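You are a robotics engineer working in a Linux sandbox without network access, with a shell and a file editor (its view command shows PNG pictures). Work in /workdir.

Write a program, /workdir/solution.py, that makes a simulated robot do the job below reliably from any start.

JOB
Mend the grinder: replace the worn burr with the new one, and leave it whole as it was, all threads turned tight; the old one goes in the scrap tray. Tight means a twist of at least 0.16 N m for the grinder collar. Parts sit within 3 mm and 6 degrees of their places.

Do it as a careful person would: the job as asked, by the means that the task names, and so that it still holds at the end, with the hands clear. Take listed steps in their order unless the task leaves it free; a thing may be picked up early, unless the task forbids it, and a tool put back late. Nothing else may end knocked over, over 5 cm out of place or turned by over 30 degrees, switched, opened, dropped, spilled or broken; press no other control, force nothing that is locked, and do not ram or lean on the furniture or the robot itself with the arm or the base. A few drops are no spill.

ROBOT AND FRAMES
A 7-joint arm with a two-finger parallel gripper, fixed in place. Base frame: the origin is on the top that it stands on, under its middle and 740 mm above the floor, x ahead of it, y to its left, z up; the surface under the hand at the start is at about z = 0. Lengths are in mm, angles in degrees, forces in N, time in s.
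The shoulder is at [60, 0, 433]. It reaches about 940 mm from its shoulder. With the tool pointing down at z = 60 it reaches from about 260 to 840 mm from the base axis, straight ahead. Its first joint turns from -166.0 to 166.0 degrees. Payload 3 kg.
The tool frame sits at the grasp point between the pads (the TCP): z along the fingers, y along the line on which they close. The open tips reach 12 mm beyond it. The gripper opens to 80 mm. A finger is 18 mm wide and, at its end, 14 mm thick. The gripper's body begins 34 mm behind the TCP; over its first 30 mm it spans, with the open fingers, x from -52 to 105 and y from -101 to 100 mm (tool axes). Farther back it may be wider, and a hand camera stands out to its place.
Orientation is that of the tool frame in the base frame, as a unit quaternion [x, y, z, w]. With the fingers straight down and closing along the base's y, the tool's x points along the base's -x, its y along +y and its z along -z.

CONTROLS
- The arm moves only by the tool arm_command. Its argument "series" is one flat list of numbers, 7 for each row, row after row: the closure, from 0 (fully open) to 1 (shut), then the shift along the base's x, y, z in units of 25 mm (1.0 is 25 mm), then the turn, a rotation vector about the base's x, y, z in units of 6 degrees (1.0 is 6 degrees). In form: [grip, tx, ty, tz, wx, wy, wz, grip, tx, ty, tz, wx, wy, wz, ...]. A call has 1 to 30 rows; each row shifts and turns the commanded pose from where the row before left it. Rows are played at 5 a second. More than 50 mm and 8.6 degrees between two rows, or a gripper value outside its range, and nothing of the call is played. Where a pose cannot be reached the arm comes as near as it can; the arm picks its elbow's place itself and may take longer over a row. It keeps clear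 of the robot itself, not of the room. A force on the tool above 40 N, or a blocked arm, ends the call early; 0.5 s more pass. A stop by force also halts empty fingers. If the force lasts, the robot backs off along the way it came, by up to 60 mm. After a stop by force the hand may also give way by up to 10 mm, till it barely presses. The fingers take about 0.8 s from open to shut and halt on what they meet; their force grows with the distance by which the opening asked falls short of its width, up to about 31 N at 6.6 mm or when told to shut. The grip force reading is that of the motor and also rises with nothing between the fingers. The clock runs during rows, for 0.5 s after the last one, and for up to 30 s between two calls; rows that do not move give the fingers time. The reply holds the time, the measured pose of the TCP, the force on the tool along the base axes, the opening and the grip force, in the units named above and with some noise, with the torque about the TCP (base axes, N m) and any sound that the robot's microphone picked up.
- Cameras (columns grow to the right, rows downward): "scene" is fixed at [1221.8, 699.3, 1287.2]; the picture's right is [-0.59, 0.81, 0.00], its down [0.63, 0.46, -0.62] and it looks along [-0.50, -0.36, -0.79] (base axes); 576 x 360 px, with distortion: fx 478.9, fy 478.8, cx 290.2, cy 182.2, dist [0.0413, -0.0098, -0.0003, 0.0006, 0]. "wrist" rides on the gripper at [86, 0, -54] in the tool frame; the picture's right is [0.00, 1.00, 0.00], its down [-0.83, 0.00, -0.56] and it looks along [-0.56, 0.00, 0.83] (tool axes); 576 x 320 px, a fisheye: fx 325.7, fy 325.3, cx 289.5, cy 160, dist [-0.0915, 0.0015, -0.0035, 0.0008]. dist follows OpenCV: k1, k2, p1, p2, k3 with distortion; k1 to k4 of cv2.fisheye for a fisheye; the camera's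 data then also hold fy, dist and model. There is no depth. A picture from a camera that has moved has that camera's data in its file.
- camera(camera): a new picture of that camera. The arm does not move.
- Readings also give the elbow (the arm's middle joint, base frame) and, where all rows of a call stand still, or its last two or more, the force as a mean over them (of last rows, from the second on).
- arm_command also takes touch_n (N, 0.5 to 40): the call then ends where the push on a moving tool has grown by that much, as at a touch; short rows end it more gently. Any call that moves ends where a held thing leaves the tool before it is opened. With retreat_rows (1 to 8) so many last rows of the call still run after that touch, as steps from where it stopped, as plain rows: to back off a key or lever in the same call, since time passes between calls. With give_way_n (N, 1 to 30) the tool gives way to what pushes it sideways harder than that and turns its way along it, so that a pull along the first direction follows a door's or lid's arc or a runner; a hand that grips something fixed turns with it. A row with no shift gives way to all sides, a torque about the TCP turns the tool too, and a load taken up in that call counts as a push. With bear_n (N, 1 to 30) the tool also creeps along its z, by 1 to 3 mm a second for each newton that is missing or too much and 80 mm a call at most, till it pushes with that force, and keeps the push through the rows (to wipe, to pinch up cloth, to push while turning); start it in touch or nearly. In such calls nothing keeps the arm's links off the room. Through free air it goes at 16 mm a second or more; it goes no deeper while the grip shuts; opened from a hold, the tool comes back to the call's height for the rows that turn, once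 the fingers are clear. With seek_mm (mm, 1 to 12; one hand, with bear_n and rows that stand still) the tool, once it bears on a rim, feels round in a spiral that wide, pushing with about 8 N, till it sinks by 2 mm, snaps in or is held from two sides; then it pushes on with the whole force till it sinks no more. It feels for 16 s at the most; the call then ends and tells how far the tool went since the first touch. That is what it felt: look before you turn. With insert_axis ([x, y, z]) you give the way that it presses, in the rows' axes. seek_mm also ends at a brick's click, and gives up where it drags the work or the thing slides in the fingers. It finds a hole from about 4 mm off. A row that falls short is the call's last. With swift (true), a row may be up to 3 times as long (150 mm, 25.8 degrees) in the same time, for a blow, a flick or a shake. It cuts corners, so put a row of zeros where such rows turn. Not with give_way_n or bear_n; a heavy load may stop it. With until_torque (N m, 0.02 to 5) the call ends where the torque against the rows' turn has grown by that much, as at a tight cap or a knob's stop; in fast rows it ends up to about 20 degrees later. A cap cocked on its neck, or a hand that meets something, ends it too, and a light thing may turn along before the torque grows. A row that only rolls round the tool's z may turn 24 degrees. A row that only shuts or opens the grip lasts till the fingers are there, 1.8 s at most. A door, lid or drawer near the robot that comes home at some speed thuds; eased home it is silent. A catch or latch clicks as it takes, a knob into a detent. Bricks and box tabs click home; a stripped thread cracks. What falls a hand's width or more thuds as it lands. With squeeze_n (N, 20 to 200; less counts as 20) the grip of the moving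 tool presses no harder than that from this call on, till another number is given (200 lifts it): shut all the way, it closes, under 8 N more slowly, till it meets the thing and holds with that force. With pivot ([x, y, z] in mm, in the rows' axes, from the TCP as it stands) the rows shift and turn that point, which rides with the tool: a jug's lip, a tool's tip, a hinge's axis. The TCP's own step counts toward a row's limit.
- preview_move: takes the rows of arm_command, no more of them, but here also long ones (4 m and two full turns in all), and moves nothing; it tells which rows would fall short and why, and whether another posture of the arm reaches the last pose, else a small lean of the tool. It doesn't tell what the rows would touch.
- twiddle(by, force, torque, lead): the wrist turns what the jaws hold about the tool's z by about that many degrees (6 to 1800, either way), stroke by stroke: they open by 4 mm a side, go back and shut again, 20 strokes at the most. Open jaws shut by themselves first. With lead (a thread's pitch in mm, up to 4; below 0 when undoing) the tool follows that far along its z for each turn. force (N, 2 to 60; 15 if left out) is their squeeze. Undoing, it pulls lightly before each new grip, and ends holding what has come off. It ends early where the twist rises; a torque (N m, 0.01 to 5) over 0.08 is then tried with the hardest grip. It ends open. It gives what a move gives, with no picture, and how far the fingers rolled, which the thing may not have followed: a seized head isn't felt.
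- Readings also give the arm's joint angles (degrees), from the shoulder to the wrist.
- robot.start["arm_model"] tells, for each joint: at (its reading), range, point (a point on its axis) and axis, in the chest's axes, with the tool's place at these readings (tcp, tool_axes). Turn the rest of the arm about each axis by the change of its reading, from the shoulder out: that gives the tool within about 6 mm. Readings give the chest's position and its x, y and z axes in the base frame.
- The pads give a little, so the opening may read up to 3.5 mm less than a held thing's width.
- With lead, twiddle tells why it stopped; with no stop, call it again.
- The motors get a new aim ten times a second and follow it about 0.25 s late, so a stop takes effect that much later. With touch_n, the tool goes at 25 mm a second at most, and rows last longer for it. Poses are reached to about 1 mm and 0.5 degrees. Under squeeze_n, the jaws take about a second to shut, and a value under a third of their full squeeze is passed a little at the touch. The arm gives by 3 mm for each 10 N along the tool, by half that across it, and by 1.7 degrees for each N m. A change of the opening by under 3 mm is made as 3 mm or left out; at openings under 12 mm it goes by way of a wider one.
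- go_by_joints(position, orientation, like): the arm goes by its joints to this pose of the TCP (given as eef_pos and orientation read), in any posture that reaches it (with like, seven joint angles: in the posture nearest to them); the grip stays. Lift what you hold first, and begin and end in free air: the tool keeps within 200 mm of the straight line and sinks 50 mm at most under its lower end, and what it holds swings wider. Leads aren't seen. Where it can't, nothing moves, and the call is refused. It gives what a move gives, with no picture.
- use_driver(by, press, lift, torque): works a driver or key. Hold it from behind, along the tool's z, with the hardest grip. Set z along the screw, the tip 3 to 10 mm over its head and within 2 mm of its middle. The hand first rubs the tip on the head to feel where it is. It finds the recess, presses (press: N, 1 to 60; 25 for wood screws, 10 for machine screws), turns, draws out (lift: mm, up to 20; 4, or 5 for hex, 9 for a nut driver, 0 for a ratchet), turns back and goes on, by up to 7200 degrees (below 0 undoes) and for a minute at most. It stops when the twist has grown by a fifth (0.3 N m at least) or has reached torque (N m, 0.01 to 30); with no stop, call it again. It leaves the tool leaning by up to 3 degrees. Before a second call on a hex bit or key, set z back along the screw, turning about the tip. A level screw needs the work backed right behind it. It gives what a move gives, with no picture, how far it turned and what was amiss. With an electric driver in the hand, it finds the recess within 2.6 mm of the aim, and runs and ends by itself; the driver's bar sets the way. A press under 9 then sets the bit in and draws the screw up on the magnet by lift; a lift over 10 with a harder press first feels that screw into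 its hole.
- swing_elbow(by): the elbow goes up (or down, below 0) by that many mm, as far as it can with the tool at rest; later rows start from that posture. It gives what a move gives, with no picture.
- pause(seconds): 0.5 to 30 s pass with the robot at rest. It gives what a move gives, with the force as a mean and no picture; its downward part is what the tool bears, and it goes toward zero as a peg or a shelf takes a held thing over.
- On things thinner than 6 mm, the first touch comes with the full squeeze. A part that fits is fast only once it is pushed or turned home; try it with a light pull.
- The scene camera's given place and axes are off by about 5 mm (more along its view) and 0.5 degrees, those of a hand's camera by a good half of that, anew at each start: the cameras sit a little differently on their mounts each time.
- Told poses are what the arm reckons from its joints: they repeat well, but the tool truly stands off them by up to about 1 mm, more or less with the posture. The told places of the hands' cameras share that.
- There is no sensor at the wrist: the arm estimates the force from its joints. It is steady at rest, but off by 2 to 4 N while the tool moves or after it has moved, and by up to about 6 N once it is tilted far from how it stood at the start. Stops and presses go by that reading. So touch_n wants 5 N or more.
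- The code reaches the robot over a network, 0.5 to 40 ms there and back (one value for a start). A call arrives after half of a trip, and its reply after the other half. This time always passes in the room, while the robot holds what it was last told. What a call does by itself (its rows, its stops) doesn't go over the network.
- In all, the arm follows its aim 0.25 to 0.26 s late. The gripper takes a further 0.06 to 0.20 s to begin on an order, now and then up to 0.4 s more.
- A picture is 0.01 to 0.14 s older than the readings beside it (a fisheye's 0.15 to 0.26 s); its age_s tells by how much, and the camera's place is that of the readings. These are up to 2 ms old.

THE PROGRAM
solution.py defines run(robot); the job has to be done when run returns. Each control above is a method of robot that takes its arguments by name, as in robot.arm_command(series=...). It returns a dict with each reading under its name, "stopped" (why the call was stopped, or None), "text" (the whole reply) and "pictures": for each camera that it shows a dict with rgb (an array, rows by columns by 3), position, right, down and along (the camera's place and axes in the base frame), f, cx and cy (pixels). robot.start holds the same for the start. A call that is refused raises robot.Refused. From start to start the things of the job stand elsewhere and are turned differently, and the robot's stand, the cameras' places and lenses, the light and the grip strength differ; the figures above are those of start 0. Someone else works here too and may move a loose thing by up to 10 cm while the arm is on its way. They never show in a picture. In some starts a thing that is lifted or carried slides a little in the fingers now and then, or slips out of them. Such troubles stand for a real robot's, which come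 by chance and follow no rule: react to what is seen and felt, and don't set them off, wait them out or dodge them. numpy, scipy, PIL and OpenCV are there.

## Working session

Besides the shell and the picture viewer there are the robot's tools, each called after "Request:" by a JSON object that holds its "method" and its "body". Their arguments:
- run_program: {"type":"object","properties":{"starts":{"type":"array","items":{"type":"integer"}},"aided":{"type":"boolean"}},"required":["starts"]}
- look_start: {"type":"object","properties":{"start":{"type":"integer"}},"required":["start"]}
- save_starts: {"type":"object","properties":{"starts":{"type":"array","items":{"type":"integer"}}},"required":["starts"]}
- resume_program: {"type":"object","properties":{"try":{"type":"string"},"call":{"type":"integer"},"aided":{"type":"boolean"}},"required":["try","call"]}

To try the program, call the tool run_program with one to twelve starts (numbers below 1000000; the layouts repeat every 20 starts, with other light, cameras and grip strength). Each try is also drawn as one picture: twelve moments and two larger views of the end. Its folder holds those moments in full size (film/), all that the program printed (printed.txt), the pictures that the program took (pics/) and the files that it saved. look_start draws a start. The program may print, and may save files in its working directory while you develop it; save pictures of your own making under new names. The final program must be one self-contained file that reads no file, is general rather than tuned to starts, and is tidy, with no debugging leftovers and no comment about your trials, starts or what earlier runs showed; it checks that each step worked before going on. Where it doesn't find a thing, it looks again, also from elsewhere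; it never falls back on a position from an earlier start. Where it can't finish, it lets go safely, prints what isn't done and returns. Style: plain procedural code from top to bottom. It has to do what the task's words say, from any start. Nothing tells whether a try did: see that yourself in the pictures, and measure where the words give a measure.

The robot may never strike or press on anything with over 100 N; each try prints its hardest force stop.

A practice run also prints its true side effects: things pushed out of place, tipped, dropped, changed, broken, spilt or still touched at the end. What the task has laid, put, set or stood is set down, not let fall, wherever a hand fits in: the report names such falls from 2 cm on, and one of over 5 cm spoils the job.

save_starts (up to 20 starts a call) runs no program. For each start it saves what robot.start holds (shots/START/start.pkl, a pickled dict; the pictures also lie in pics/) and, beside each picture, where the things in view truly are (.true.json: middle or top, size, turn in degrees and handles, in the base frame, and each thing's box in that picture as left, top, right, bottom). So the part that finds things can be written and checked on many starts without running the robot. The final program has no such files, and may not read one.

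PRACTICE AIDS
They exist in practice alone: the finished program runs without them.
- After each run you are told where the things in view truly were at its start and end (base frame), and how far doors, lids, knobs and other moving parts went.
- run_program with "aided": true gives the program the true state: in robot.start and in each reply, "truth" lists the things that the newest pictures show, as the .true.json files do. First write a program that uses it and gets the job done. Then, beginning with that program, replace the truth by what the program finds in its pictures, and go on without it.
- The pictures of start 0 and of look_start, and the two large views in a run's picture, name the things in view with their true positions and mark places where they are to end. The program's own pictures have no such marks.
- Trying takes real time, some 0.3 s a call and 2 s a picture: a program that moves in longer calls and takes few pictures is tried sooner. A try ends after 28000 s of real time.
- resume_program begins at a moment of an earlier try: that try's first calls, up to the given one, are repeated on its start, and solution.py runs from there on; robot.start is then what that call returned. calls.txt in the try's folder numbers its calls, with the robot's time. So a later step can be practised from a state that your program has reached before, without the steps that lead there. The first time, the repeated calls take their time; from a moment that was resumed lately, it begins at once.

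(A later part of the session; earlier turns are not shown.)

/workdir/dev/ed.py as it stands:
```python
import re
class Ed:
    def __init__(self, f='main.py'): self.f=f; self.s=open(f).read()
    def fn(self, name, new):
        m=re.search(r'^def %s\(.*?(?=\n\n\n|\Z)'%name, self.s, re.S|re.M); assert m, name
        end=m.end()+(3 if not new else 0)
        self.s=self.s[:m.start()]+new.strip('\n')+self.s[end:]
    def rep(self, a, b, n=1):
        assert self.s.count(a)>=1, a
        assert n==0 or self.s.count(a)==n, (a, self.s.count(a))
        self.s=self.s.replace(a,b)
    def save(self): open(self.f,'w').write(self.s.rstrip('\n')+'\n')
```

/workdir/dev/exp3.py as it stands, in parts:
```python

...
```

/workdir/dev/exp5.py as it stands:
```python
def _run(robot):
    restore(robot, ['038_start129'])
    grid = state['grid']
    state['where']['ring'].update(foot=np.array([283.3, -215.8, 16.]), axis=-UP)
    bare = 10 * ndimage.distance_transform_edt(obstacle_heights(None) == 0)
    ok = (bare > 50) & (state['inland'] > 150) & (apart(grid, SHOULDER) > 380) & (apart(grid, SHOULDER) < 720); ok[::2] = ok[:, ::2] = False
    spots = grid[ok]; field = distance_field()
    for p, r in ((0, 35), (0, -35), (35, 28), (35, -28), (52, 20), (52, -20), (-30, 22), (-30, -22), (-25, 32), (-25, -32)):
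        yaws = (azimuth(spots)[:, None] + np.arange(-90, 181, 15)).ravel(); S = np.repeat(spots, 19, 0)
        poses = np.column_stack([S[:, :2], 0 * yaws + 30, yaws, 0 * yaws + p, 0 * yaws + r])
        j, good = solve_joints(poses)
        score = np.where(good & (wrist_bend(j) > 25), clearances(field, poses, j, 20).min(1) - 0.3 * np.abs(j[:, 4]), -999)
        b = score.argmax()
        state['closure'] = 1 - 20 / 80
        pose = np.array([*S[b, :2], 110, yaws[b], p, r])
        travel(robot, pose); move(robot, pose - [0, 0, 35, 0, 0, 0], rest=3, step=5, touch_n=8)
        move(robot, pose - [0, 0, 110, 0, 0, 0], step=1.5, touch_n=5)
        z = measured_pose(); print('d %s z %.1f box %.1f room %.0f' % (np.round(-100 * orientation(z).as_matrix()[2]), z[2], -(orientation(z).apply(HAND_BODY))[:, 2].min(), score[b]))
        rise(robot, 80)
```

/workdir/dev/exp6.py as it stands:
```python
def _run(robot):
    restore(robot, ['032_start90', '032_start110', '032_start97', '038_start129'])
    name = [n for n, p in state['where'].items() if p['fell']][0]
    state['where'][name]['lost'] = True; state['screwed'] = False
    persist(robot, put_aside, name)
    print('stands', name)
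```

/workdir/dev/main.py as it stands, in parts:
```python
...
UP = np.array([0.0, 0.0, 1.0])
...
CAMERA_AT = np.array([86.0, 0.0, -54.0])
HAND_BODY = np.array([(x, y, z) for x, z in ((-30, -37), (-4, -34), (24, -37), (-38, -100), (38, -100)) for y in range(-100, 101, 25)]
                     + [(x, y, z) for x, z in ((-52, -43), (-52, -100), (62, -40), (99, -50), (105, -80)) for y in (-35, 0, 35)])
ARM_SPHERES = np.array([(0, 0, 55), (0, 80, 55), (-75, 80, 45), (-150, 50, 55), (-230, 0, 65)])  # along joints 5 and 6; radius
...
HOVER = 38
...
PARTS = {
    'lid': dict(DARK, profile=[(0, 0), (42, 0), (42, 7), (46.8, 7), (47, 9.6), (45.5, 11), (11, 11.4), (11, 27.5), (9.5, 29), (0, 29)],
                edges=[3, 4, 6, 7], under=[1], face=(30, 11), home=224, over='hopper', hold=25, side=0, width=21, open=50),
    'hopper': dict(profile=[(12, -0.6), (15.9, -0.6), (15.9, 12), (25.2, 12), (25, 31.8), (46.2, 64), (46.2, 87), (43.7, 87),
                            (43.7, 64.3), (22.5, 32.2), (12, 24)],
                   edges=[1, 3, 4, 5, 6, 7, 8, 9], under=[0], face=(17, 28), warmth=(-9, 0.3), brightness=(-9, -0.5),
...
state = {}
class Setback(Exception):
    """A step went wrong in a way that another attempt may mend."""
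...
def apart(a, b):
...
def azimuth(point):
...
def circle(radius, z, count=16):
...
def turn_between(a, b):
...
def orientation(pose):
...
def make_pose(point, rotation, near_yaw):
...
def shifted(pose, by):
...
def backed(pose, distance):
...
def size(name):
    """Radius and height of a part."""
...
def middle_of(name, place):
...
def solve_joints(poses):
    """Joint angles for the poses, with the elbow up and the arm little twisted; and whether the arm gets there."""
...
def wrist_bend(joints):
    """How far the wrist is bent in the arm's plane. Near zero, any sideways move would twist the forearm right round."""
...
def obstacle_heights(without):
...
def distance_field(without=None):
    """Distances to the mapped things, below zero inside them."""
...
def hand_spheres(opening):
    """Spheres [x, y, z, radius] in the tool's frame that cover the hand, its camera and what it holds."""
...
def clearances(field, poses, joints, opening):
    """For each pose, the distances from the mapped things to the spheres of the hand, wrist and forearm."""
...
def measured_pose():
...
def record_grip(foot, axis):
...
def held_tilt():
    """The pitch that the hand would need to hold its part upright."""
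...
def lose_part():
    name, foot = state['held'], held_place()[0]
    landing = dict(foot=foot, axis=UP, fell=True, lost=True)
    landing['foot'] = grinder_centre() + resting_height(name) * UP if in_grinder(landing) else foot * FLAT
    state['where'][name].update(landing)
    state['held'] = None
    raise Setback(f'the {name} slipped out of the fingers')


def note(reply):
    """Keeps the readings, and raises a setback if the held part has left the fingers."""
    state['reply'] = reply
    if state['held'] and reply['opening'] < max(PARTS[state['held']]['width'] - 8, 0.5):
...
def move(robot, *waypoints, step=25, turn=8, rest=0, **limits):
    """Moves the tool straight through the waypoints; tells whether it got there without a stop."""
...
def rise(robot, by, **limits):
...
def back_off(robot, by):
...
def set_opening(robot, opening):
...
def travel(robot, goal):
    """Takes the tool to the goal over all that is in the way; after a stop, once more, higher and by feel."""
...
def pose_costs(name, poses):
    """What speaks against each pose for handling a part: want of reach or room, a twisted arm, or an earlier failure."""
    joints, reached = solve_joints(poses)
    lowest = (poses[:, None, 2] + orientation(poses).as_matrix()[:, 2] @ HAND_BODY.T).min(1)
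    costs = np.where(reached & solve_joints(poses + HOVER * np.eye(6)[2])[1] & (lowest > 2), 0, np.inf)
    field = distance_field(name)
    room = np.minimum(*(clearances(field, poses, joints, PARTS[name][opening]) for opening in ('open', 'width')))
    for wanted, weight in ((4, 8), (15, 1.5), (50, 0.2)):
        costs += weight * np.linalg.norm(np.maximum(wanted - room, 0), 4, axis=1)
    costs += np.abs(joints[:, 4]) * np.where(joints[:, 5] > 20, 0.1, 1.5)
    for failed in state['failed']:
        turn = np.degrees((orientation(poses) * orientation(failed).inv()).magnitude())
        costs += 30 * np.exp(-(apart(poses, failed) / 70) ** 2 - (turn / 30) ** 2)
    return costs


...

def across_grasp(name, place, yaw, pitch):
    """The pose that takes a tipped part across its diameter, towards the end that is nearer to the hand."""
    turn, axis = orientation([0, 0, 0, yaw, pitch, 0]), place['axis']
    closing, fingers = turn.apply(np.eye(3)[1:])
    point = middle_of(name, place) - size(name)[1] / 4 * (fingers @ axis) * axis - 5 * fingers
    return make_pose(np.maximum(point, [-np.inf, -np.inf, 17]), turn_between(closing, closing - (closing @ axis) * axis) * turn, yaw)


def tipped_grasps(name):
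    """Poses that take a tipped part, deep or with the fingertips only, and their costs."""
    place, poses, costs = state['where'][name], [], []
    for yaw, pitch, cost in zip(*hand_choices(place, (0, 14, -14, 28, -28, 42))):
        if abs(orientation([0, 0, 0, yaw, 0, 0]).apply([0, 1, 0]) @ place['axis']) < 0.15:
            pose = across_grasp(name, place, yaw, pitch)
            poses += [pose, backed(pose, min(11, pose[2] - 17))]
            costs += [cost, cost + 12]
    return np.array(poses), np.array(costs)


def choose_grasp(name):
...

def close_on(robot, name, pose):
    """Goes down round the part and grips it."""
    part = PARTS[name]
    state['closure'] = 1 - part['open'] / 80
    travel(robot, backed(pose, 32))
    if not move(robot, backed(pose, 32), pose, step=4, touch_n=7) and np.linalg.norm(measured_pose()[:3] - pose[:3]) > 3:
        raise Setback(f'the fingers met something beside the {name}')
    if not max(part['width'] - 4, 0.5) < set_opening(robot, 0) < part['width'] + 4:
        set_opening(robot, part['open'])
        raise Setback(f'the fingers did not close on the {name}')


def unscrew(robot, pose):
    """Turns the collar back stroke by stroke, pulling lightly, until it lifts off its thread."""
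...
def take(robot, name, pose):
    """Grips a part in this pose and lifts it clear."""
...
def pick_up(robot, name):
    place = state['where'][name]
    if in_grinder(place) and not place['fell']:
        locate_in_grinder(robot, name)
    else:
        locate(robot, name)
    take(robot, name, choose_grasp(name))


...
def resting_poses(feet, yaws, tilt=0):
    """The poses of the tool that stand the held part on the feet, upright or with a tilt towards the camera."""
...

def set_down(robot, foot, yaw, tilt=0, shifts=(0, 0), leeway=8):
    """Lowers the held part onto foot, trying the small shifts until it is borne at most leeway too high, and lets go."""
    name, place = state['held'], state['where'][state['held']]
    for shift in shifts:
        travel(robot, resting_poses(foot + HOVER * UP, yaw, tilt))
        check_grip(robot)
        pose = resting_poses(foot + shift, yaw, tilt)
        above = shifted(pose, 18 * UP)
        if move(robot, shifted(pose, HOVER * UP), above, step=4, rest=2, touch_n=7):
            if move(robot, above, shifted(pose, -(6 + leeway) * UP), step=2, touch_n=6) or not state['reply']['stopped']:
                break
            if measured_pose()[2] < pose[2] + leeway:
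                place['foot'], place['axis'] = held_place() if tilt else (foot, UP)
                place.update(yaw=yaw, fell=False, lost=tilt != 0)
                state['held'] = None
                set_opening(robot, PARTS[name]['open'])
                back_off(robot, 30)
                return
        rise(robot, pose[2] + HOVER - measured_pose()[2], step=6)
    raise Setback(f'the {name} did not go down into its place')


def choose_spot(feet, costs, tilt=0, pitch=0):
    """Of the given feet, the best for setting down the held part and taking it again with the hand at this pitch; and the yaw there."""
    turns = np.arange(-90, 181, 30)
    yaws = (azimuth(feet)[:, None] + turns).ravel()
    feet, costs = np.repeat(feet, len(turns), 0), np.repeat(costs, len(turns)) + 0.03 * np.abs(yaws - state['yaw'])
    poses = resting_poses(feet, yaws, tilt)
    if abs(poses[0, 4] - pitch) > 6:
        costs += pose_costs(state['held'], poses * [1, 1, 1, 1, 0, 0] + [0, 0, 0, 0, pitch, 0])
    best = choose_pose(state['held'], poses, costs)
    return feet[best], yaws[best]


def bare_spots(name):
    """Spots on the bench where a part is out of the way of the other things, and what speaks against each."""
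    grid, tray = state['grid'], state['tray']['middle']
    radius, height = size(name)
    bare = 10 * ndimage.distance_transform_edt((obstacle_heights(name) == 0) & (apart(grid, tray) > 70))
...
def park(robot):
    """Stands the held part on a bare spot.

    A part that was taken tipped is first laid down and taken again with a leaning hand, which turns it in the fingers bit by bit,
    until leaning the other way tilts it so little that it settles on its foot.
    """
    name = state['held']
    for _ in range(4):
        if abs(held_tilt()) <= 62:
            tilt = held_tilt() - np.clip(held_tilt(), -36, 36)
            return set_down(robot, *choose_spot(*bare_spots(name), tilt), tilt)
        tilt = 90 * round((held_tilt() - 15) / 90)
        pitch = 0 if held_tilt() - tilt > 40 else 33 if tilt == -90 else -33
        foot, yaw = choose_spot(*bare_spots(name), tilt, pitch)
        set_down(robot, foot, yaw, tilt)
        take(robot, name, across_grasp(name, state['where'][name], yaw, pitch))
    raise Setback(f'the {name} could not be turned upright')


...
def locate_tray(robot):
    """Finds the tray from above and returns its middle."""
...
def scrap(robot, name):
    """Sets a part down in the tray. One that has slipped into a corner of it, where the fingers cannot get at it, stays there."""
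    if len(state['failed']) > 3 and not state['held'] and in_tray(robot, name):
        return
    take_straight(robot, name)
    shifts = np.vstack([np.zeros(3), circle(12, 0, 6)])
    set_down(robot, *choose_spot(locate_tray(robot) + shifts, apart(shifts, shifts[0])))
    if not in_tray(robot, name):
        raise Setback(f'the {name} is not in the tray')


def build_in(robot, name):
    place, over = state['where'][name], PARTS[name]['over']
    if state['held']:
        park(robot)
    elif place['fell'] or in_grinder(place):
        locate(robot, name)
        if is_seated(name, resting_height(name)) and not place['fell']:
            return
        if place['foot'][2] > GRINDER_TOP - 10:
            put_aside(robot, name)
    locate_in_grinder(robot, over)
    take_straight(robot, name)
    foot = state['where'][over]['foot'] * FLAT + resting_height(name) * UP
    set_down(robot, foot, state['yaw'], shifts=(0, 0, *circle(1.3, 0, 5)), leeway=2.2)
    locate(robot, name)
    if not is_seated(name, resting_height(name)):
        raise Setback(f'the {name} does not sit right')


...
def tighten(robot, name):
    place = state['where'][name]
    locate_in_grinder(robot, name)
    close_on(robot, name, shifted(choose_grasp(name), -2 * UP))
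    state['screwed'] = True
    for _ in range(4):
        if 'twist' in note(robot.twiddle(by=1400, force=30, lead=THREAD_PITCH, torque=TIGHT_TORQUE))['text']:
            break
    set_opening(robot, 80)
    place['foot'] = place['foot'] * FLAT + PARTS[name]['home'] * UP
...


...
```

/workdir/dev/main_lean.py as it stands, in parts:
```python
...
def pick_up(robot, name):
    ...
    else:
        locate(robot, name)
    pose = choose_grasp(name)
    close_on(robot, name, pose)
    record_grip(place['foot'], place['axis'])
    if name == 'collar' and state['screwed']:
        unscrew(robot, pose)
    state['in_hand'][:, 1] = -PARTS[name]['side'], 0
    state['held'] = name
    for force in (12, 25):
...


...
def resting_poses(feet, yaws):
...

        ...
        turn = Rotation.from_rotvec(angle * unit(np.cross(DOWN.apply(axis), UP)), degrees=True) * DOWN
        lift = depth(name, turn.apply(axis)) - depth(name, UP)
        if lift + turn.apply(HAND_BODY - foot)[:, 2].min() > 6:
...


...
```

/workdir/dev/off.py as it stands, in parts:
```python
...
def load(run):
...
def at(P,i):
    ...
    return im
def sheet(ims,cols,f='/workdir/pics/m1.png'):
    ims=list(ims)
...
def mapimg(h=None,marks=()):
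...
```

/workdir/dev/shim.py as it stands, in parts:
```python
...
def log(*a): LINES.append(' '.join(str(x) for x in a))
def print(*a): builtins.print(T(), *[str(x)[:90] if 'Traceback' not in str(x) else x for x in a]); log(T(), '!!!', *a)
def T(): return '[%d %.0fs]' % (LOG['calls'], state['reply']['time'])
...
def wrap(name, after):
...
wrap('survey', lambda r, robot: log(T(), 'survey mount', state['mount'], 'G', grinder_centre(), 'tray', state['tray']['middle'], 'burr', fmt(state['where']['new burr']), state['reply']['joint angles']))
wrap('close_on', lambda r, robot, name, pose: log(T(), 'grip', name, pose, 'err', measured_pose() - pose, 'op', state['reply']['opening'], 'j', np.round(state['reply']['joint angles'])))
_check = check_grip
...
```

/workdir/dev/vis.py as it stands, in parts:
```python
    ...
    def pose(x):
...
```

```bash
cd /workdir/dev; grep -v straighten ../runs/045_start129/log.txt | cut -c1-205 | sed 's/  */ /g'
```

```text
[18 408s] pic 3 search ring [ 283.4 -215.8 16.4] lean [ 0.1 -1.3] m 0.77 tilt 179 
[22 432s] pic 4 see ring [ 283.6 -215.2 16.2] lean [-0.1 -0.3] m 0.74 
[26 439s] grip ring [ 283.6 -215.2 17.2 15.4 0. -0.3] err [-0.4 -0.3 -0.4 -0.3 0.1 -0.1] op 44.7 j [-40. 42. -5. 158. -8. -20. -51.]
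[31 445s] pic 5 held ring [ 0.4 -0.5 0.6] [ 0.1 -0. ] change [ 0.9 -0.5 0. ] at [ 296.2 -251. 54.4] TRUE [295.0, -250.0] z[38.0, 55.0] tilt 179
[33 451s] down False [0.7 0.2 0.1] F [-0.4, 0.5, 0.9] [ 296. -249.2 2.6 43.4 -0.1 0. ] [-42. 42. -9. 152. -23. -15. -69.]
[42 468s] grip ring [ 294.8 -251.5 17. 43.4 -33. -0. ] err [ 0.4 0.2 0.3 0.4 0.1 -0.4] op 44.7 j [-108. 54. 34. 149. -4. 2. -121.]
 [45 471s] arm_command [329.1, -276.4, 224.2] op 10.8 F [2.0, 0.8, -0.7] ['heard: thud', 'stopped in row 12: the held thing left the tool; the commanded pose is now the measured one']
[45 475s] !!! the ring slipped out of the fingers; trying again
[68 510s] pic 9 search ring [ 317.3 -276.2 16.8] lean [-0.1 -0.3] m 0.74 tilt 180 TRUE [316.0, -276.0] z[0.0, 16.0] tilt 180
[71 534s] pic 10 see ring [ 317.7 -275.9 16.5] lean [-0.3 -0.1] m 0.76 TRUE [316.0, -276.0] z[0.0, 16.0] tilt 180
[75 540s] grip ring [ 317.7 -275.9 17.5 43.4 0. 0.1] err [-0.2 -0.4 0.1 -0.3 -0.1 -0. ] op 44.1 j [ -48. 42. 6. 147. 27. -9. -113.]
[80 546s] pic 11 held ring [ 0.2 -0.5 1.1] [ 0.4 -0. ] change [ 0.6 -0.5 -0. ] at [ 295.6 -250.9 54.3] TRUE [295.0, -250.0] z[38.0, 54.0] tilt 180
[82 552s] down False [-0.4 -0.1 0.3] F [2.1, 1.6, -0.7] [ 295.9 -249.3 3.2 43.4 -0.4 0. ] [ -52. 42. 10. 152. 23. -15. -111.]
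[92 573s] grip ring [ 293.8 -251.7 17. 43.6 -33. -0.4] err [-0.5 0.1 -0.7 -0.2 -0.4 -0.1] op 44.4 j [-109. 54. 34. 149. -5. 3. -120.]
[99 587s] pic 12 held ring [-0.9 -0.1 0.3] [31. 0.3] change [ 1.6 -0.1 -1.3] at [ 495.7 -370.1 62.7] TRUE [487.0, -368.0] z[33.0, 87.0] tilt 90
[101 592s] down False [ 1.1 -0.3 6.6] F [-1.2, -0.2, 1.3] [ 495.9 -369.7 9.5 -9.7 57.2 0.3] [-28. 84. -10. 45. -11. 104. -22.]
[107 602s] grip ring [ 489.4 -368.7 34.2 -10.3 0. 0. ] err [ 1. 0.5 -0. -0. -0. -0.1] op 43.5 j [-40. 48. 0. 116. -0. 17. -30.]
[112 614s] pic 13 held ring [-5.9 -0.4 11.5] [57.3 0. ] change [ 1.1 -0.4 6.6] at [ 295.3 -250.5 53.8] TRUE [288.0, -256.0] z[28.0, 79.0] tilt 90
[114 620s] down False [ 0.1 -0.6 0.2] F [0.7, 2.0, -0.3] [ 291.5 -253.6 20.1 43.4 -0.3 -0. ] [-48. 37. -0. 155. -2. -12. -90.]
[121 631s] stop {'rest': 1, 'step': 5, 'touch_n': 12} [ 0.9 -0.8 37.5 0.1 0.7 0.3]
[121 631s] !!! the hand did not get through; trying again
[145 669s] pic 17 search ring [ 271.2 -254.5 22.3] lean [41.9 39.1] m 0.73 tilt 90 TRUE [280.0, -245.0] z[-10.0, 54.0] tilt 90
[148 691s] pic 18 see ring [ 271.6 -254.1 22.3] lean [41.7 39.3] m 0.61 TRUE [280.0, -245.0] z[-10.0, 54.0] tilt 90
[152 698s] grip ring [ 277.4 -248.6 27.3 43.3 0. 0. ] err [-0.2 0.5 -0.4 -0.2 0. 0.3] op 43.5 j [ -51. 39. 4. 156. 11. -15. -102.]
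 [155 700s] arm_command [273.4, -258.0, 65.2] op 6.9 F [-0.2, 1.4, -0.1] ['stopped in row 23: the held thing left the tool; the commanded pose is now the measured one']
[155 707s] !!! the ring slipped out of the fingers; trying again
 [156 707s] arm_command [273.6, -257.8, 67.1] op 0.0 F [-0.3, 0.5, 1.0] ['stopped in row 1: the held thing left the tool; the commanded pose is now the measured one']
[156 707s] stop {'step': 8} [ 0.1 0.2 -28.1 0.2 0.2 -0. ]
[178 743s] pic 22 search ring [ 274.6 -252.4 22.9] lean [-18.9 -54.1] m 0.67 tilt 89 TRUE [270.0, -263.0] z[-9.0, 55.0] tilt 90
[181 764s] pic 23 see ring [ 275. -251.9 23.1] lean [-18.9 -54.1] m 0.70 TRUE [270.0, -263.0] z[-9.0, 55.0] tilt 90
[185 771s] grip ring [ 272.4 -259.5 28.1 70.7 -0. 0. ] err [ 0.4 -0. 0.5 0.1 0.4 -0.1] op 43.5 j [ -52. 39. 4. 155. 10. -15. -130.]
[191 781s] pic 24 held ring [-7.8 -0.4 5.4] [57.3 -0. ] change [ 0.1 -0.4 -0. ] at [ 255.9 -270.2 61. ] TRUE [243.0, -271.0] z[28.0, 92.0] tilt 90
[193 787s] down False [-0.1 -0.5 0.3] F [-0.7, 0.2, 0.5] [ 248.3 -270.2 14.1 6. 0.4 -0. ] [-56. 39. 2. 156. 6. -14. -66.]
[200 804s] stop {'rest': 1, 'step': 5, 'touch_n': 12} [-0.5 -2. 4.7 0.8 0.4 -1.1]
[200 804s] !!! the hand did not get through; trying again
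[219 833s] pic 28 search ring [ 256.1 -273.1 23.6] lean [-57. -5.8] m 0.68 tilt 89 TRUE [243.0, -273.0] z[-9.0, 55.0] tilt 90
[222 855s] pic 29 see ring [ 256.5 -272.4 23.4] lean [-57. -6.] m 0.73 TRUE [243.0, -273.0] z[-9.0, 55.0] tilt 90
[226 862s] grip ring [ 248.5 -273.3 28.5 6. -0. 0. ] err [ 0.2 0.2 -0.8 0.1 -0.2 0.1] op 43.8 j [-59. 39. 7. 156. 16. -15. -75.]
[233 876s] pic 30 held ring [-7.8 0. 4.3] [57.3 0. ] change [0. 0. 0.] at [ 535.5 -349.7 60.5] TRUE [533.0, -362.0] z[27.0, 92.0] tilt 90
[235 881s] down False [ 0.9 -0.4 1. ] F [0.3, 2.1, 0.0] [ 535.3 -357.6 12.8 83.7 -0.5 0. ] [ -37. 51. 0. 108. 1. 21. -121.]
[241 895s] grip ring [ 535.6 -363. 27.8 83.4 -33. 0. ] err [-0.4 -0.8 -0.4 -0.2 -0.1 0.3] op 44.7 j [ -58. 61. 16. 89. 12. 54. -140.]
[250 916s] pic 31 held ring [-8.3 0.2 10.7] [48.1 0. ] change [ 1.1 0.2 -0. ] at [ 276.1 -269.5 42.9] TRUE [277.0, -265.0] z[36.0, 72.0] tilt 159
[252 922s] down False [ 0.3 1. -1.5] F [-0.4, 0.5, -0.6] [ 276.1 -269.3 4.8 -111.3 36. 0. ] [-90. 45. 24. 140. 16. 26. 27.]
[273 958s] pic 35 search ring [ 279.9 -263.9 16.5] lean [-1. -0.2] m 0.75 tilt 179 TRUE [279.0, -263.0] z[0.0, 16.0] tilt 180
[276 979s] pic 36 see ring [ 280.4 -262.6 16. ] lean [-0.3 -0.2] m 0.81 TRUE [279.0, -263.0] z[0.0, 16.0] tilt 180
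[276 979s] !!! the ring does not stand on the bench; trying again
[280 987s] pic 37 see ring [ 279.6 -263.5 15.6] lean [-0.1 -0.1] m 0.76 TRUE [279.0, -263.0] z[0.0, 16.0] tilt 180
[284 994s] grip ring [ 279.6 -263.5 17. -35.2 0. -0.1] err [ 0.7 0.2 -0.3 -0.1 -0.2 -0.1] op 44.1 j [ -36. 43. 0. 137. 109. -0. -110.]
 [287 996s] arm_command [279.8, -263.7, 198.0] op 16.2 F [1.4, 2.1, 0.4] ['heard: thud', 'stopped in row 9: the held thing left the tool; the commanded pose is now the measured one']
[287 1000s] !!! the ring slipped out of the fingers; trying again
[309 1032s] pic 41 search ring [ 280.3 -272.8 16.3] lean [-1. 0.1] m 0.76 tilt 179 
[312 1054s] pic 42 see ring [ 280.4 -272.2 16. ] lean [0.1 0.2] m 0.77 
[316 1061s] grip ring [ 280.4 -272.2 17. -21. -0. 0.2] err [ 0.4 0.2 -0.4 0.3 -0.1 0.2] op 44.1 j [-56. 42. 10. 150. 29. -13. -56.]
[323 1075s] pic 43 held ring [ 1.2 -0.7 0.6] [ 0. -0.] change [ 0.9 -0.7 -0. ] at [ 516.7 -350.8 53.7] TRUE [515.0, -350.0] z[37.0, 54.0] tilt 179
[325 1080s] down False [-0. -0.2 -0.1] F [-0.1, 2.4, 0.9] [ 515.5 -348.5 2.6 82.5 -0. 0. ] [ -39. 51. 1. 112. -2. 17. -118.]
[333 1102s] grip ring [ 515.7 -352.6 17. 82.3 -33. 0.3] err [ 0.5 -0.4 -0.2 0.1 -0.1 -0.3] op 44.1 j [ -53. 59. 10. 94. 21. 52. -146.]
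[339 1114s] pic 44 held ring [0.4 0. 0.6] [31.9 0.1] change [ 2.5 0. -1.8] at [ 615.5 -209.5 63.3] TRUE [609.0, -215.0] z[29.0, 93.0] tilt 90
[341 1120s] down False [0.7 0.8 2.7] F [0.1, 0.9, 2.4] [ 616.7 -209.3 8.6 39.4 56.2 0. ] [ 4. 75. -19. 68. -20. 81. -36.]
[346 1128s] stop {'step': 4, 'touch_n': 7} [-0.7 -0.1 25.7 -0. 0.1 -0.1]
[346 1128s] !!! the fingers met something beside the ring; trying again
[365 1156s] pic 48 search ring [ 601.5 -188.7 22. ] lean [-45. -35.5] m 0.76 tilt 90 TRUE [594.0, -194.0] z[-6.0, 50.0] tilt 90
[369 1180s] pic 49 see ring [ 601.2 -188.4 22.2] lean [-44.8 -35.7] m 0.79 TRUE [594.0, -194.0] z[-6.0, 50.0] tilt 90
[373 1187s] grip ring [ 598.2 -190.8 26.6 38.6 28. -0. ] err [-0.2 0.6 -0.2 0. 0.3 0.2] op 43.5 j [ -2. 56. -13. 100. -14. 46. -38.]
[381 1202s] pic 50 held ring [-5. -0.6 2. ] [50.7 -0. ] change [ 0.1 -0.6 -0. ] at [ 255.4 -270.5 60.6] TRUE [247.0, -271.0] z[32.0, 88.0] tilt 90
[383 1208s] down False [-0.3 0.4 -0.3] F [1.7, -0.5, 1.6] [ 252.6 -269.5 12.7 6. 27.9 -0. ] [-15. 42. -25. 147. -8. 15. -35.]
[393 1231s] grip ring [ 243. -270.7 26.5 6. -33. -0. ] err [ 0.5 -0.3 0.3 0.2 0.1 -0.5] op 44.1 j [ -40. 39. -18. 148. 118. 45. -179.]
[400 1246s] pic 51 held ring [-7.9 -0.6 10.5] [48.1 -0. ] change [ 0.1 -0.6 -0. ] at [ 496.3 -390.4 42.7] TRUE [493.0, -389.0] z[33.0, 68.0] tilt 21
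[402 1252s] down False [ 0.6 -0.3 -1. ] F [0.4, 1.1, 0.6] [ 496. -389.1 4.4 -11.8 36. -0. ] [-31. 66. -8. 78. -8. 70. -20.]
[421 1282s] pic 55 search ring [ 498.5 -385.8 0. ] lean [0. 0.] m 0.75 tilt 0 TRUE [497.0, -386.0] z[0.0, 16.0] tilt 0
[424 1304s] pic 56 see ring [ 498.3 -385.8 0. ] lean [0. 0.] m 0.84 TRUE [497.0, -386.0] z[0.0, 16.0] tilt 0
[424 1304s] !!! stands ring
[424 1304s] !!! real 787 s, cpu 189
```

```bash
cd /workdir/dev; cat > e42.py <<'E'
from ed import *
e = Ed()
e.rep("""    costs += np.abs(joints[:, 4]) * np.where(joints[:, 5] > 20, 0.1, 1.5)
""", """    costs += np.abs(joints[:, 4]) * np.where(joints[:, 5] > 20, 0.1, 1.5)
    costs += np.maximum(25 - wrist_bend(joints), 0) * (np.abs(poses[:, 4]) > 15)
""")
e.fn('across_grasp', '''def across_grasp(name, yaw, pitch):
    """The pose that takes a tipped part across its diameter, towards the end that is nearer to the hand."""
    place, turn = state['where'][name], orientation([0, 0, 0, yaw, pitch, 0])
    (radius, height), axis, (closing, fingers) = size(name), place['axis'], turn.apply(np.eye(3)[1:])
    point = middle_of(name, place) - height / 4 * (fingers @ axis) * axis - (radius - 24) * fingers
    point[2] = max(point[2], 14 + 0.1 * abs(pitch))
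    return make_pose(point, turn_between(closing, closing - (closing @ axis) * axis) * turn, yaw)
''')
e.rep("""            pose = across_grasp(name, place, yaw, pitch)
            poses += [pose, backed(pose, min(11, pose[2] - 17))]
""", """            pose = across_grasp(name, yaw, pitch)
            poses += [pose, backed(pose, min(11, pose[2] - 12))]
""")
e.fn('close_on', '''def reach_round(robot, name, pose):
    """Brings the open fingers down round a part."""
    state['closure'] = 1 - PARTS[name]['open'] / 80
    travel(robot, backed(pose, 32))
    if not move(robot, backed(pose, 32), pose, step=4, touch_n=7) and np.linalg.norm(measured_pose()[:3] - pose[:3]) > 3:
        raise Setback(f'the fingers met something beside the {name}')


def close_on(robot, name):
    part, place = PARTS[name], state['where'][name]
    if not max(part['width'] - 4, 0.5) < set_opening(robot, 0) < part['width'] + 4:
        set_opening(robot, part['open'])
        raise Setback(f'the fingers did not close on the {name}')
    record_grip(place['foot'], place['axis'])
''')
e.fn('take', '''def lift(robot, name):
    state['in_hand'][:, 1] = -PARTS[name]['side'], 0
    state['held'] = name
    for force in (12, 25):
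        if rise(robot, 22, step=4, touch_n=force):
            rise(robot, HOVER - 22, step=8)
            return
    state['held'] = None
    set_opening(robot, PARTS[name]['open'])
    raise Setback(f'the {name} did not come free')
''')
e.rep("""    take(robot, name, choose_grasp(name))
""", """    pose = choose_grasp(name)
    reach_round(robot, name, pose)
    close_on(robot, name)
    if name == 'collar' and state['screwed']:
        unscrew(robot, pose)
    lift(robot, name)
""")
e.rep("""    close_on(robot, name, shifted(choose_grasp(name), -2 * UP))
""", """    reach_round(robot, name, shifted(choose_grasp(name), -2 * UP))
    close_on(robot, name)
""")
e.rep("def set_down(robot, foot, yaw, tilt=0, shifts=(0, 0), leeway=8):", "def lower(robot, foot, yaw, tilt=0, shifts=(0, 0), leeway=8):")
e.rep("until it is borne at most leeway too high, and lets go.", "until it is borne at most leeway too high.")
e.rep("""                state['held'] = None
                set_opening(robot, PARTS[name]['open'])
                back_off(robot, 30)
                return
        rise(robot, pose[2] + HOVER - measured_pose()[2], step=6)
    raise Setback(f'the {name} did not go down into its place')
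""", """                return
        rise(robot, pose[2] + HOVER - measured_pose()[2], step=6)
    raise Setback(f'the {name} did not go down into its place')


def release(robot):
    name, state['held'] = state['held'], None
    set_opening(robot, PARTS[name]['open'])
    back_off(robot, 30)


def regrip(robot, yaw, pitch):
    \"\"\"Takes a part that has just been laid down with the hand at another pitch. The fingers stay round it, so that it cannot roll away.\"\"\"
    name, state['held'] = state['held'], None
    set_opening(robot, PARTS[name]['width'] + 10)
    if not move(robot, across_grasp(name, yaw, pitch), turn=3, rest=1, touch_n=10):
        raise Setback(f'the hand met something as it swung round the {name}')
    close_on(robot, name)
    lift(robot, name)
""")
e.rep("""            return set_down(robot, *choose_spot(*bare_spots(name), tilt), tilt)
""", """            lower(robot, *choose_spot(*bare_spots(name), tilt), tilt)
            return release(robot)
""")
e.rep("""        set_down(robot, foot, yaw, tilt)
        take(robot, name, across_grasp(name, state['where'][name], yaw, pitch))
""", """        lower(robot, foot, yaw, tilt)
        regrip(robot, yaw, pitch)
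""")
e.rep("""    set_down(robot, *choose_spot(locate_tray(robot) + shifts, apart(shifts, shifts[0])))
""", """    lower(robot, *choose_spot(locate_tray(robot) + shifts, apart(shifts, shifts[0])))
    release(robot)
""")
e.rep("""    set_down(robot, foot, state['yaw'], shifts=(0, 0, *circle(1.3, 0, 5)), leeway=2.2)
""", """    lower(robot, foot, state['yaw'], shifts=(0, 0, *circle(1.3, 0, 5)), leeway=2.2)
    release(robot)
""")
e.rep("""        lift = depth""", "", 0) if False else None
e.save()
s=Ed('shim.py')
s.rep("wrap('close_on', lambda r, robot, name, pose: log(T(), 'grip', name, pose, 'err', measured_pose() - pose, 'op',", "wrap('close_on', lambda r, robot, name: log(T(), 'grip', name, measured_pose(), 'err', 'op',")
s.save()
E
python3 e42.py; grep -n "set_down\|lift" main.py | cut -c1-140; cat main.py shim.py exp3.py exp6.py > ../solution.py
```

```text
886:    centre, lift, guesses = grinder_centre(), min(size(name)[1] / 2 + 5, 40), [state['where'][name]]
889:        for patch in likely_patches(pics, name, spot * FLAT + (floor + lift) * UP, span)[:count]:
1046:    """Turns the collar back stroke by stroke, pulling lightly, until it lifts off its thread."""
1064:def lift(robot, name):
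1087:    lift(robot, name)
1148:    lift(robot, name)
```

```bash
cd /workdir/dev; sed -i 's/    centre, lift, guesses = grinder_centre(), min/    centre, raised, guesses = grinder_centre(), min/; s/spot \* FLAT + (floor + lift) \* UP, span)/spot * FLAT + (floor + raised) * UP, span)/' main.py; cat main.py shim.py exp3.py exp6.py > ../solution.py
```

```text
(no output)
```

Request:
{"method": "resume_program", "body": {"try": "038_start129", "call": 205, "aided": true}}

```text
start 129: the program ran to its end; ended at 465 s after 38 calls; force stops 0; side effects: mill ring is still touched; picture: runs/046_start129/film.png
truly, at the start (base frame, mm): new burr middle [724.0, -279.0, 12.0], turned 70.0 degrees; bean hopper middle [445.0, -219.0, 187.0], turned 135.0 degrees; hopper lid middle [445.0, -219.0, 239.0], turned 135.0 degrees; grinder collar middle [445.0, -219.0, 133.0], turned 135.0 degrees; scrap tray top [325.0, -14.0, 4.0], turned 135.0 degrees
truly, at the end (base frame, mm): new burr middle [724.0, -279.0, 12.0], turned 70.0 degrees; pressure ring middle [293.0, -222.0, 346.0], turned -138.0 degrees; bean hopper middle [155.0, -388.0, 44.0], turned 106.0 degrees; hopper lid middle [616.0, -430.0, 15.0], turned 125.0 degrees; grinder collar middle [596.0, -291.0, 24.0], turned -127.0 degrees; worn burr middle [445.0, -219.0, 117.0], turned 135.0 degrees; scrap tray top [325.0, -14.0, 4.0], turned 135.0 degrees; grinder body middle [465.0, -200.0, 64.0], turned 135.0 degrees; scrap tray middle [325.0, -14.0, 14.0], turned 135.0 degrees
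[28 443s] the place of the ring is out of reach; trying again
[29 445s] the place of the ring is out of reach; trying again
[30 447s] the place of the ring is out of reach; trying again
[31 450s] the place of the ring is out of reach; trying again
[32 452s] the place of the ring is out of reach; trying again
[33 454s] the place of the ring is out of reach; trying again
[34 456s] the place of the ring is out of reach; trying again
[35 458s] the place of the ring is out of reach; trying again
[36 460s] the place of the ring is out of reach; trying again
[37 462s] the place of the ring is out of reach; trying again
[38 465s] Traceback (most recent call last):
  File "solution.py", line 1426, in run
    _run(Spy(robot))
    ~~~~^^^^^^^^^^^^
  File "solution.py", line 1449, in _run
    persist(robot, put_aside, name)
    ~~~~~~~^^^^^^^^^^^^^^^^^^^^^^^^
  File "solution.py", line 1322, in persist
    raise Stuck(reason)
<run_path>.Stuck: the place of the ring is out of reach

[38 465s] real 90 s, cpu 27
```

```bash
cd /workdir/dev; grep -v straighten ../runs/046_start129/log.txt | cut -c1-205 | sed 's/  */ /g'
```

```text
[18 410s] pic 3 search ring [ 283.3 -215.8 16.5] lean [-0. -1.6] m 0.75 tilt 178 
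[22 434s] pic 4 see ring [ 283.7 -215.2 16.3] lean [-0.1 -0.3] m 0.72 
[26 440s] grip ring [ 284.1 -215. 13.7 15.2 -0. 0.1] err op 44.7 j [-40. 43. -5. 157. -11. -20. -49.]
[28 443s] !!! the place of the ring is out of reach; trying again
[29 445s] !!! the place of the ring is out of reach; trying again
[30 447s] !!! the place of the ring is out of reach; trying again
[31 450s] !!! the place of the ring is out of reach; trying again
[32 452s] !!! the place of the ring is out of reach; trying again
[33 454s] !!! the place of the ring is out of reach; trying again
[34 456s] !!! the place of the ring is out of reach; trying again
[35 458s] !!! the place of the ring is out of reach; trying again
[36 460s] !!! the place of the ring is out of reach; trying again
[37 462s] !!! the place of the ring is out of reach; trying again
[38 465s] !!! Traceback (most recent call last):
 File "solution.py", line 1426, in run
 _run(Spy(robot))
 ~~~~^^^^^^^^^^^^
 File "solution.py", line 1449, in _run
 persist(robot, put_aside, name)
 ~~~~~~~^^^^^^^^^^^^^^^^^^^^^^^^
 File "solution.py", line 1322, in persist
 raise Stuck(reason)
<run_path>.Stuck: the place of the ring is out of reach

[38 465s] !!! real 90 s, cpu 27
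```

```bash
cd /workdir/dev; sed -i 's/poses \* \[1, 1, 1, 1, 0, 0\] + \[0, 0, 0, 0, pitch, 0\])/poses * [1, 1, 1, 1, 0, 0] + [0, 0, 0.12 * abs(pitch), 0, pitch, 0])/' main.py; cat main.py shim.py exp3.py exp6.py > ../solution.py
```

```text
(no output)
```

Request:
{"method": "resume_program", "body": {"try": "038_start129", "call": 205, "aided": true}}

```text
start 129: the program ran to its end; ended at 506 s after 63 calls; force stops 0; side effects: mill ring is still touched; picture: runs/047_start129/film.png
truly, at the start (base frame, mm): new burr middle [724.0, -279.0, 12.0], turned 70.0 degrees; bean hopper middle [445.0, -219.0, 187.0], turned 135.0 degrees; hopper lid middle [445.0, -219.0, 239.0], turned 135.0 degrees; grinder collar middle [445.0, -219.0, 133.0], turned 135.0 degrees; scrap tray top [325.0, -14.0, 4.0], turned 135.0 degrees
truly, at the end (base frame, mm): new burr middle [724.0, -279.0, 12.0], turned 70.0 degrees; pressure ring middle [567.0, -301.0, 226.0], turned -101.0 degrees; bean hopper middle [155.0, -388.0, 44.0], turned 106.0 degrees; hopper lid middle [616.0, -430.0, 15.0], turned 125.0 degrees; grinder collar middle [597.0, -291.0, 24.0], turned -127.0 degrees; worn burr middle [445.0, -219.0, 117.0], turned 135.0 degrees; scrap tray top [325.0, -14.0, 4.0], turned 135.0 degrees; grinder body middle [465.0, -200.0, 64.0], turned 135.0 degrees; leaflet middle [413.0, -596.0, 133.0], turned 141.0 degrees; scrap tray middle [325.0, -14.0, 14.0], turned 135.0 degrees
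[53 486s] the ring did not go down into its place; trying again
[54 488s] the place of the ring is out of reach; trying again
[55 490s] the place of the ring is out of reach; trying again
[56 492s] the place of the ring is out of reach; trying again
[57 494s] the place of the ring is out of reach; trying again
[58 496s] the place of the ring is out of reach; trying again
[59 498s] the place of the ring is out of reach; trying again
[60 500s] the place of the ring is out of reach; trying again
[61 502s] the place of the ring is out of reach; trying again
[62 504s] the place of the ring is out of reach; trying again
[63 506s] Traceback (most recent call last):
  File "solution.py", line 1426, in run
    _run(Spy(robot))
    ~~~~^^^^^^^^^^^^
  File "solution.py", line 1449, in _run
    persist(robot, put_aside, name)
    ~~~~~~~^^^^^^^^^^^^^^^^^^^^^^^^
  File "solution.py", line 1322, in persist
    raise Stuck(reason)
<run_path>.Stuck: the place of the ring is out of reach

[63 506s] real 142 s, cpu 29
```

```bash
cd /workdir/dev; grep -v straighten ../runs/047_start129/log.txt | cut -c1-205 | sed 's/  */ /g' | head -50
```

```text
[18 410s] pic 3 search ring [ 283.5 -215.8 16.5] lean [-0.5 -1.4] m 0.75 tilt 179 
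[22 433s] pic 4 see ring [ 283.7 -215.2 16.2] lean [-0.4 -0.1] m 0.73 
[26 440s] grip ring [ 283.5 -215.4 14. 15.2 0.2 -0.1] err op 44.7 j [-40. 43. -6. 157. -11. -20. -49.]
[31 446s] pic 5 held ring [ 0.6 -0.3 -1.8] [-1.5 0.1] change [ 0.8 -0.3 0.4] at [ 295.2 -250.5 54.2] TRUE [294.0, -250.0] z[38.0, 55.0] tilt 179
[33 452s] down False [ 0. -0.4 -0.4] F [0.9, 1.3, 1.0] [ 296.3 -249.2 0.2 43.4 1.5 -0.1] [-38. 43. -12. 152. -24. -15. -66.]
[36 457s] grip ring [ 296. -249.1 17.2 42.8 -33.2 0.5] err op 44.4 j [-116. 60. 33. 145. -46. 8. -88.]
[44 472s] pic 6 held ring [ 2.3 -0.6 -0.9] [32. 0.] change [ 0.9 -0.6 -1.9] at [ 496.8 -371.3 62.2] TRUE [489.0, -369.0] z[31.0, 92.0] tilt 91
[46 476s] down False [ 0.9 -0.1 10. ] F [0.9, -0.6, 0.7] [ 496.8 -369.3 6.2 -10.3 56.1 0. ] [-28. 82. -9. 49. -10. 102. -21.]
[50 480s] pic 7 held ring [ 1.6 -0.6 -0.9] [32. 0.] change [-0.7 0. 0. ] at [ 496.7 -370.1 60. ] TRUE [488.0, -368.0] z[30.0, 90.0] tilt 91
[52 485s] down False [ 0.7 -0. 8.2] F [-0.2, 0.1, 1.1] [ 496.4 -369.3 6.8 -10.3 56.1 0. ] [-28. 82. -10. 48. -10. 102. -22.]
[53 486s] !!! the ring did not go down into its place; trying again
[54 488s] !!! the place of the ring is out of reach; trying again
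[55 490s] !!! the place of the ring is out of reach; trying again
[56 492s] !!! the place of the ring is out of reach; trying again
[57 494s] !!! the place of the ring is out of reach; trying again
[58 496s] !!! the place of the ring is out of reach; trying again
[59 498s] !!! the place of the ring is out of reach; trying again
[60 500s] !!! the place of the ring is out of reach; trying again
[61 502s] !!! the place of the ring is out of reach; trying again
[62 504s] !!! the place of the ring is out of reach; trying again
[63 506s] !!! Traceback (most recent call last):
 File "solution.py", line 1426, in run
 _run(Spy(robot))
 ~~~~^^^^^^^^^^^^
 File "solution.py", line 1449, in _run
 persist(robot, put_aside, name)
 ~~~~~~~^^^^^^^^^^^^^^^^^^^^^^^^
 File "solution.py", line 1322, in persist
 raise Stuck(reason)
<run_path>.Stuck: the place of the ring is out of reach

[63 506s] !!! real 142 s, cpu 29
```

```bash
cd /workdir/dev; cat > t74.py <<'E'
from off import *
P,S=pickle.load(open('../runs/047_start129/log.pkl','rb')); state.update(S)
ims=[]
for i,tilt,pitch in ((5,180,-33),(6,97,0)):
    pic,x=at(P,i); state['failed']=[]; name='ring'
    feet,c0=bare_spots(name)
    turns=np.arange(-90,181,30); yaws=(azimuth(feet)[:,None]+turns).ravel(); F=np.repeat(feet,10,0); c0=np.repeat(c0,10)
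    poses=resting_poses(F,yaws,tilt); p2=poses*[1,1,1,1,0,0]+[0,0,0.12*abs(pitch),0,pitch,0]
    c1,c2=pose_costs(name,poses),pose_costs(name,p2); tot=c0+c1+c2+0.03*np.abs(yaws-state['yaw'])
    lean_p=p2 if pitch else poses
    j,ok=solve_joints(lean_p); cl=clearances(distance_field(name),lean_p,j,66); sp=hand_spheres(66)
    for b in np.argsort(tot)[:8]:
        k=cl[b].argmin()
        print(F[b,:2],'y%.0f'%(yaws[b]-azimuth(F[b])),'c %.0f %.0f %.0f'%(c0[b],c1[b],c2[b]),'room %.0f'%cl[b,k],sp[k] if k<len(sp) else k-len(sp),np.round(j[b]).astype(int))
    print()
im=mapimg(obstacle_heights(name),[(f,3,(0,150,0)) for f in feet]+[(np.array([496,-369]),20,(255,0,255))])
cv2.imwrite('/workdir/pics/m1.png',cv2.resize(im,None,fx=1.6,fy=1.6,interpolation=cv2.INTER_NEAREST))
E
OMP_NUM_THREADS=1 python3 t74.py
```

```text
[ 296.1 -249.8] y90 c 42 13 38 room 13 [  38. -100. -100.    0.] [-107   54   34  149   -3    3 -121]
[ 276.1 -249.8] y90 c 34 5 66 room 3 [105. -35. -80.   0.] [-111   54   34  151   -4    1 -121]
[ 516.1 -349.8] y120 c 40 29 37 room 3 5 [ -60   59   17   95   13   49 -141]
[ 536.1 -349.8] y120 c 54 29 27 room 7 [ 62. -35. -40.   0.] [ -57   61   16   91   13   52 -140]
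[ 276.1 -249.8] y120 c 34 39 40 room 3 [105.  35. -80.   0.] [ -93   45   26  144    6   20 -146]
[ 476.1 -349.8] y150 c 40 30 44 room 3 [  38.  100. -100.    0.] [ -51   58    8   94    7   59 -161]
[ 296.1 -269.8] y120 c 38 24 55 room 2 [   0.    0. -200.   55.] [ -89   46   26  139    8   23 -146]
[ 296.1 -269.8] y60 c 38 7 74 room 14 [105. -35. -80.   0.] [-111   61   32  152  -12  -21  -92]

[ 496.1 -369.8] y30 c 27 29 26 room 5 [-30. 100. -37.   0.] [-28  75  -9  62  -9  90 -20]
[ 496.1 -389.8] y30 c 30 29 25 room 5 [-30. 100. -37.   0.] [-30  78  -9  54  -9  94 -21]
[ 236.1 -289.8] y60 c 38 65 12 room 1 [   0.    0. -200.   55.] [-14  49 -25 133 -15  42 -24]
[ 616.1 -209.8] y60 c 57 26 49 room 7 [ -30. -100.  -37.    0.] [  4  70 -19  75 -18  72 -37]
[ 476.1 -389.8] y30 c 23 13 102 room 14 [ -38.  100. -100.    0.] [-31  74  -9  63  -9  90 -20]
[ 496.1 -389.8] y60 c 30 37 80 room 4 [ -52.   35. -100.    0.] [-16  69 -19  78 -18  71 -36]
[ 276.1 -249.8] y-60 c 34 112 19 room -4 1 [-95  49  25 135  14  41  24]
[ 636.1 -229.8] y60 c 70 82 27 room -1 [ -30. -100.  -37.    0.] [  1  75 -18  65 -17  77 -39]
```

View /workdir/pics/m1.png

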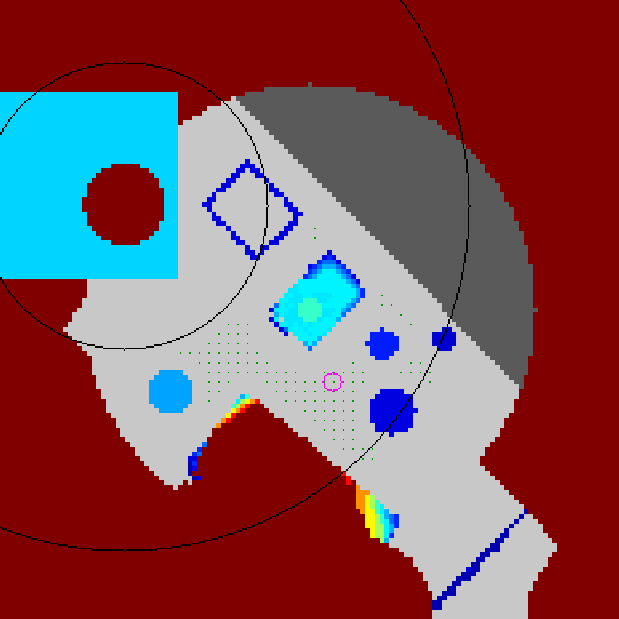

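```bash
cd /workdir/dev; cat > e43.py <<'E'
from ed import *
e = Ed()
e.rep("""HAND_BODY = np.array([(x, y, z) for x, z in ((-30, -37), (-4, -34), (24, -37), (-38, -100), (38, -100)) for y in range(-100, 101, 25)]
                     + [(x, y, z) for x, z in ((-52, -43), (-52, -100), (62, -40), (99, -50), (105, -80)) for y in (-35, 0, 35)])""",
"""HAND_SECTION = [(-36, -100), (-34, -68), (-30, -37), (-4, -34), (24, -37), (34, -68), (36, -100)]  # x and z, over its whole width
MOUNT_SECTION = [(-52, -100), (-52, -70), (-52, -43), (62, -40), (99, -50), (105, -80)]  # x and z of the camera and its mount
HAND_BODY = np.array([(x, y, z) for x, z in HAND_SECTION for y in range(-100, 101, 25)]
                     + [(x, y, z) for x, z in MOUNT_SECTION for y in (-35, 0, 35)])""")
e.rep("costs += np.maximum(25 - wrist_bend(joints), 0)", "costs += 2 * np.maximum(25 - wrist_bend(joints), 0)")
e.rep("""        tilt = 90 * round((held_tilt() - 15) / 90)
        pitch = 0 if held_tilt() - tilt > 40 else 33 if tilt == -90 else -33
""", """        tilt = max(90 * round((held_tilt() - 15) / 90), held_tilt() - 51)
        pitch = 0 if held_tilt() - tilt > 40 else 33 if tilt == -90 else -33
""")
e.save()
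E
python3 e43.py; cat main.py shim.py exp3.py exp6.py > ../solution.py
```

```text
(no output)
```

Request:
{"method": "resume_program", "body": {"try": "038_start129", "call": 205, "aided": true}}

```text
start 129: the program ran to its end; ended at 654 s after 124 calls; force stops 0; side effects: none; picture: runs/048_start129/film.png
truly, at the start (base frame, mm): new burr middle [724.0, -279.0, 12.0], turned 70.0 degrees; bean hopper middle [445.0, -219.0, 187.0], turned 135.0 degrees; hopper lid middle [445.0, -219.0, 239.0], turned 135.0 degrees; grinder collar middle [445.0, -219.0, 133.0], turned 135.0 degrees; scrap tray top [325.0, -14.0, 4.0], turned 135.0 degrees
truly, at the end (base frame, mm): new burr middle [724.0, -279.0, 12.0], turned 70.0 degrees; pressure ring middle [277.0, -275.0, 8.0], turned -96.0 degrees; bean hopper middle [155.0, -388.0, 44.0], turned 106.0 degrees; hopper lid middle [616.0, -430.0, 15.0], turned 125.0 degrees; grinder collar middle [596.0, -291.0, 24.0], turned -127.0 degrees; worn burr middle [445.0, -219.0, 117.0], turned 135.0 degrees; scrap tray top [325.0, -14.0, 4.0], turned 135.0 degrees; grinder body middle [465.0, -200.0, 64.0], turned 135.0 degrees; scrap tray middle [325.0, -14.0, 14.0], turned 135.0 degrees; leaflet middle [413.0, -596.0, 133.0], turned 141.0 degrees
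[29 444s] the ring slipped out of the fingers; trying again
[124 654s] stands ring
[124 654s] real 279 s, cpu 60
```

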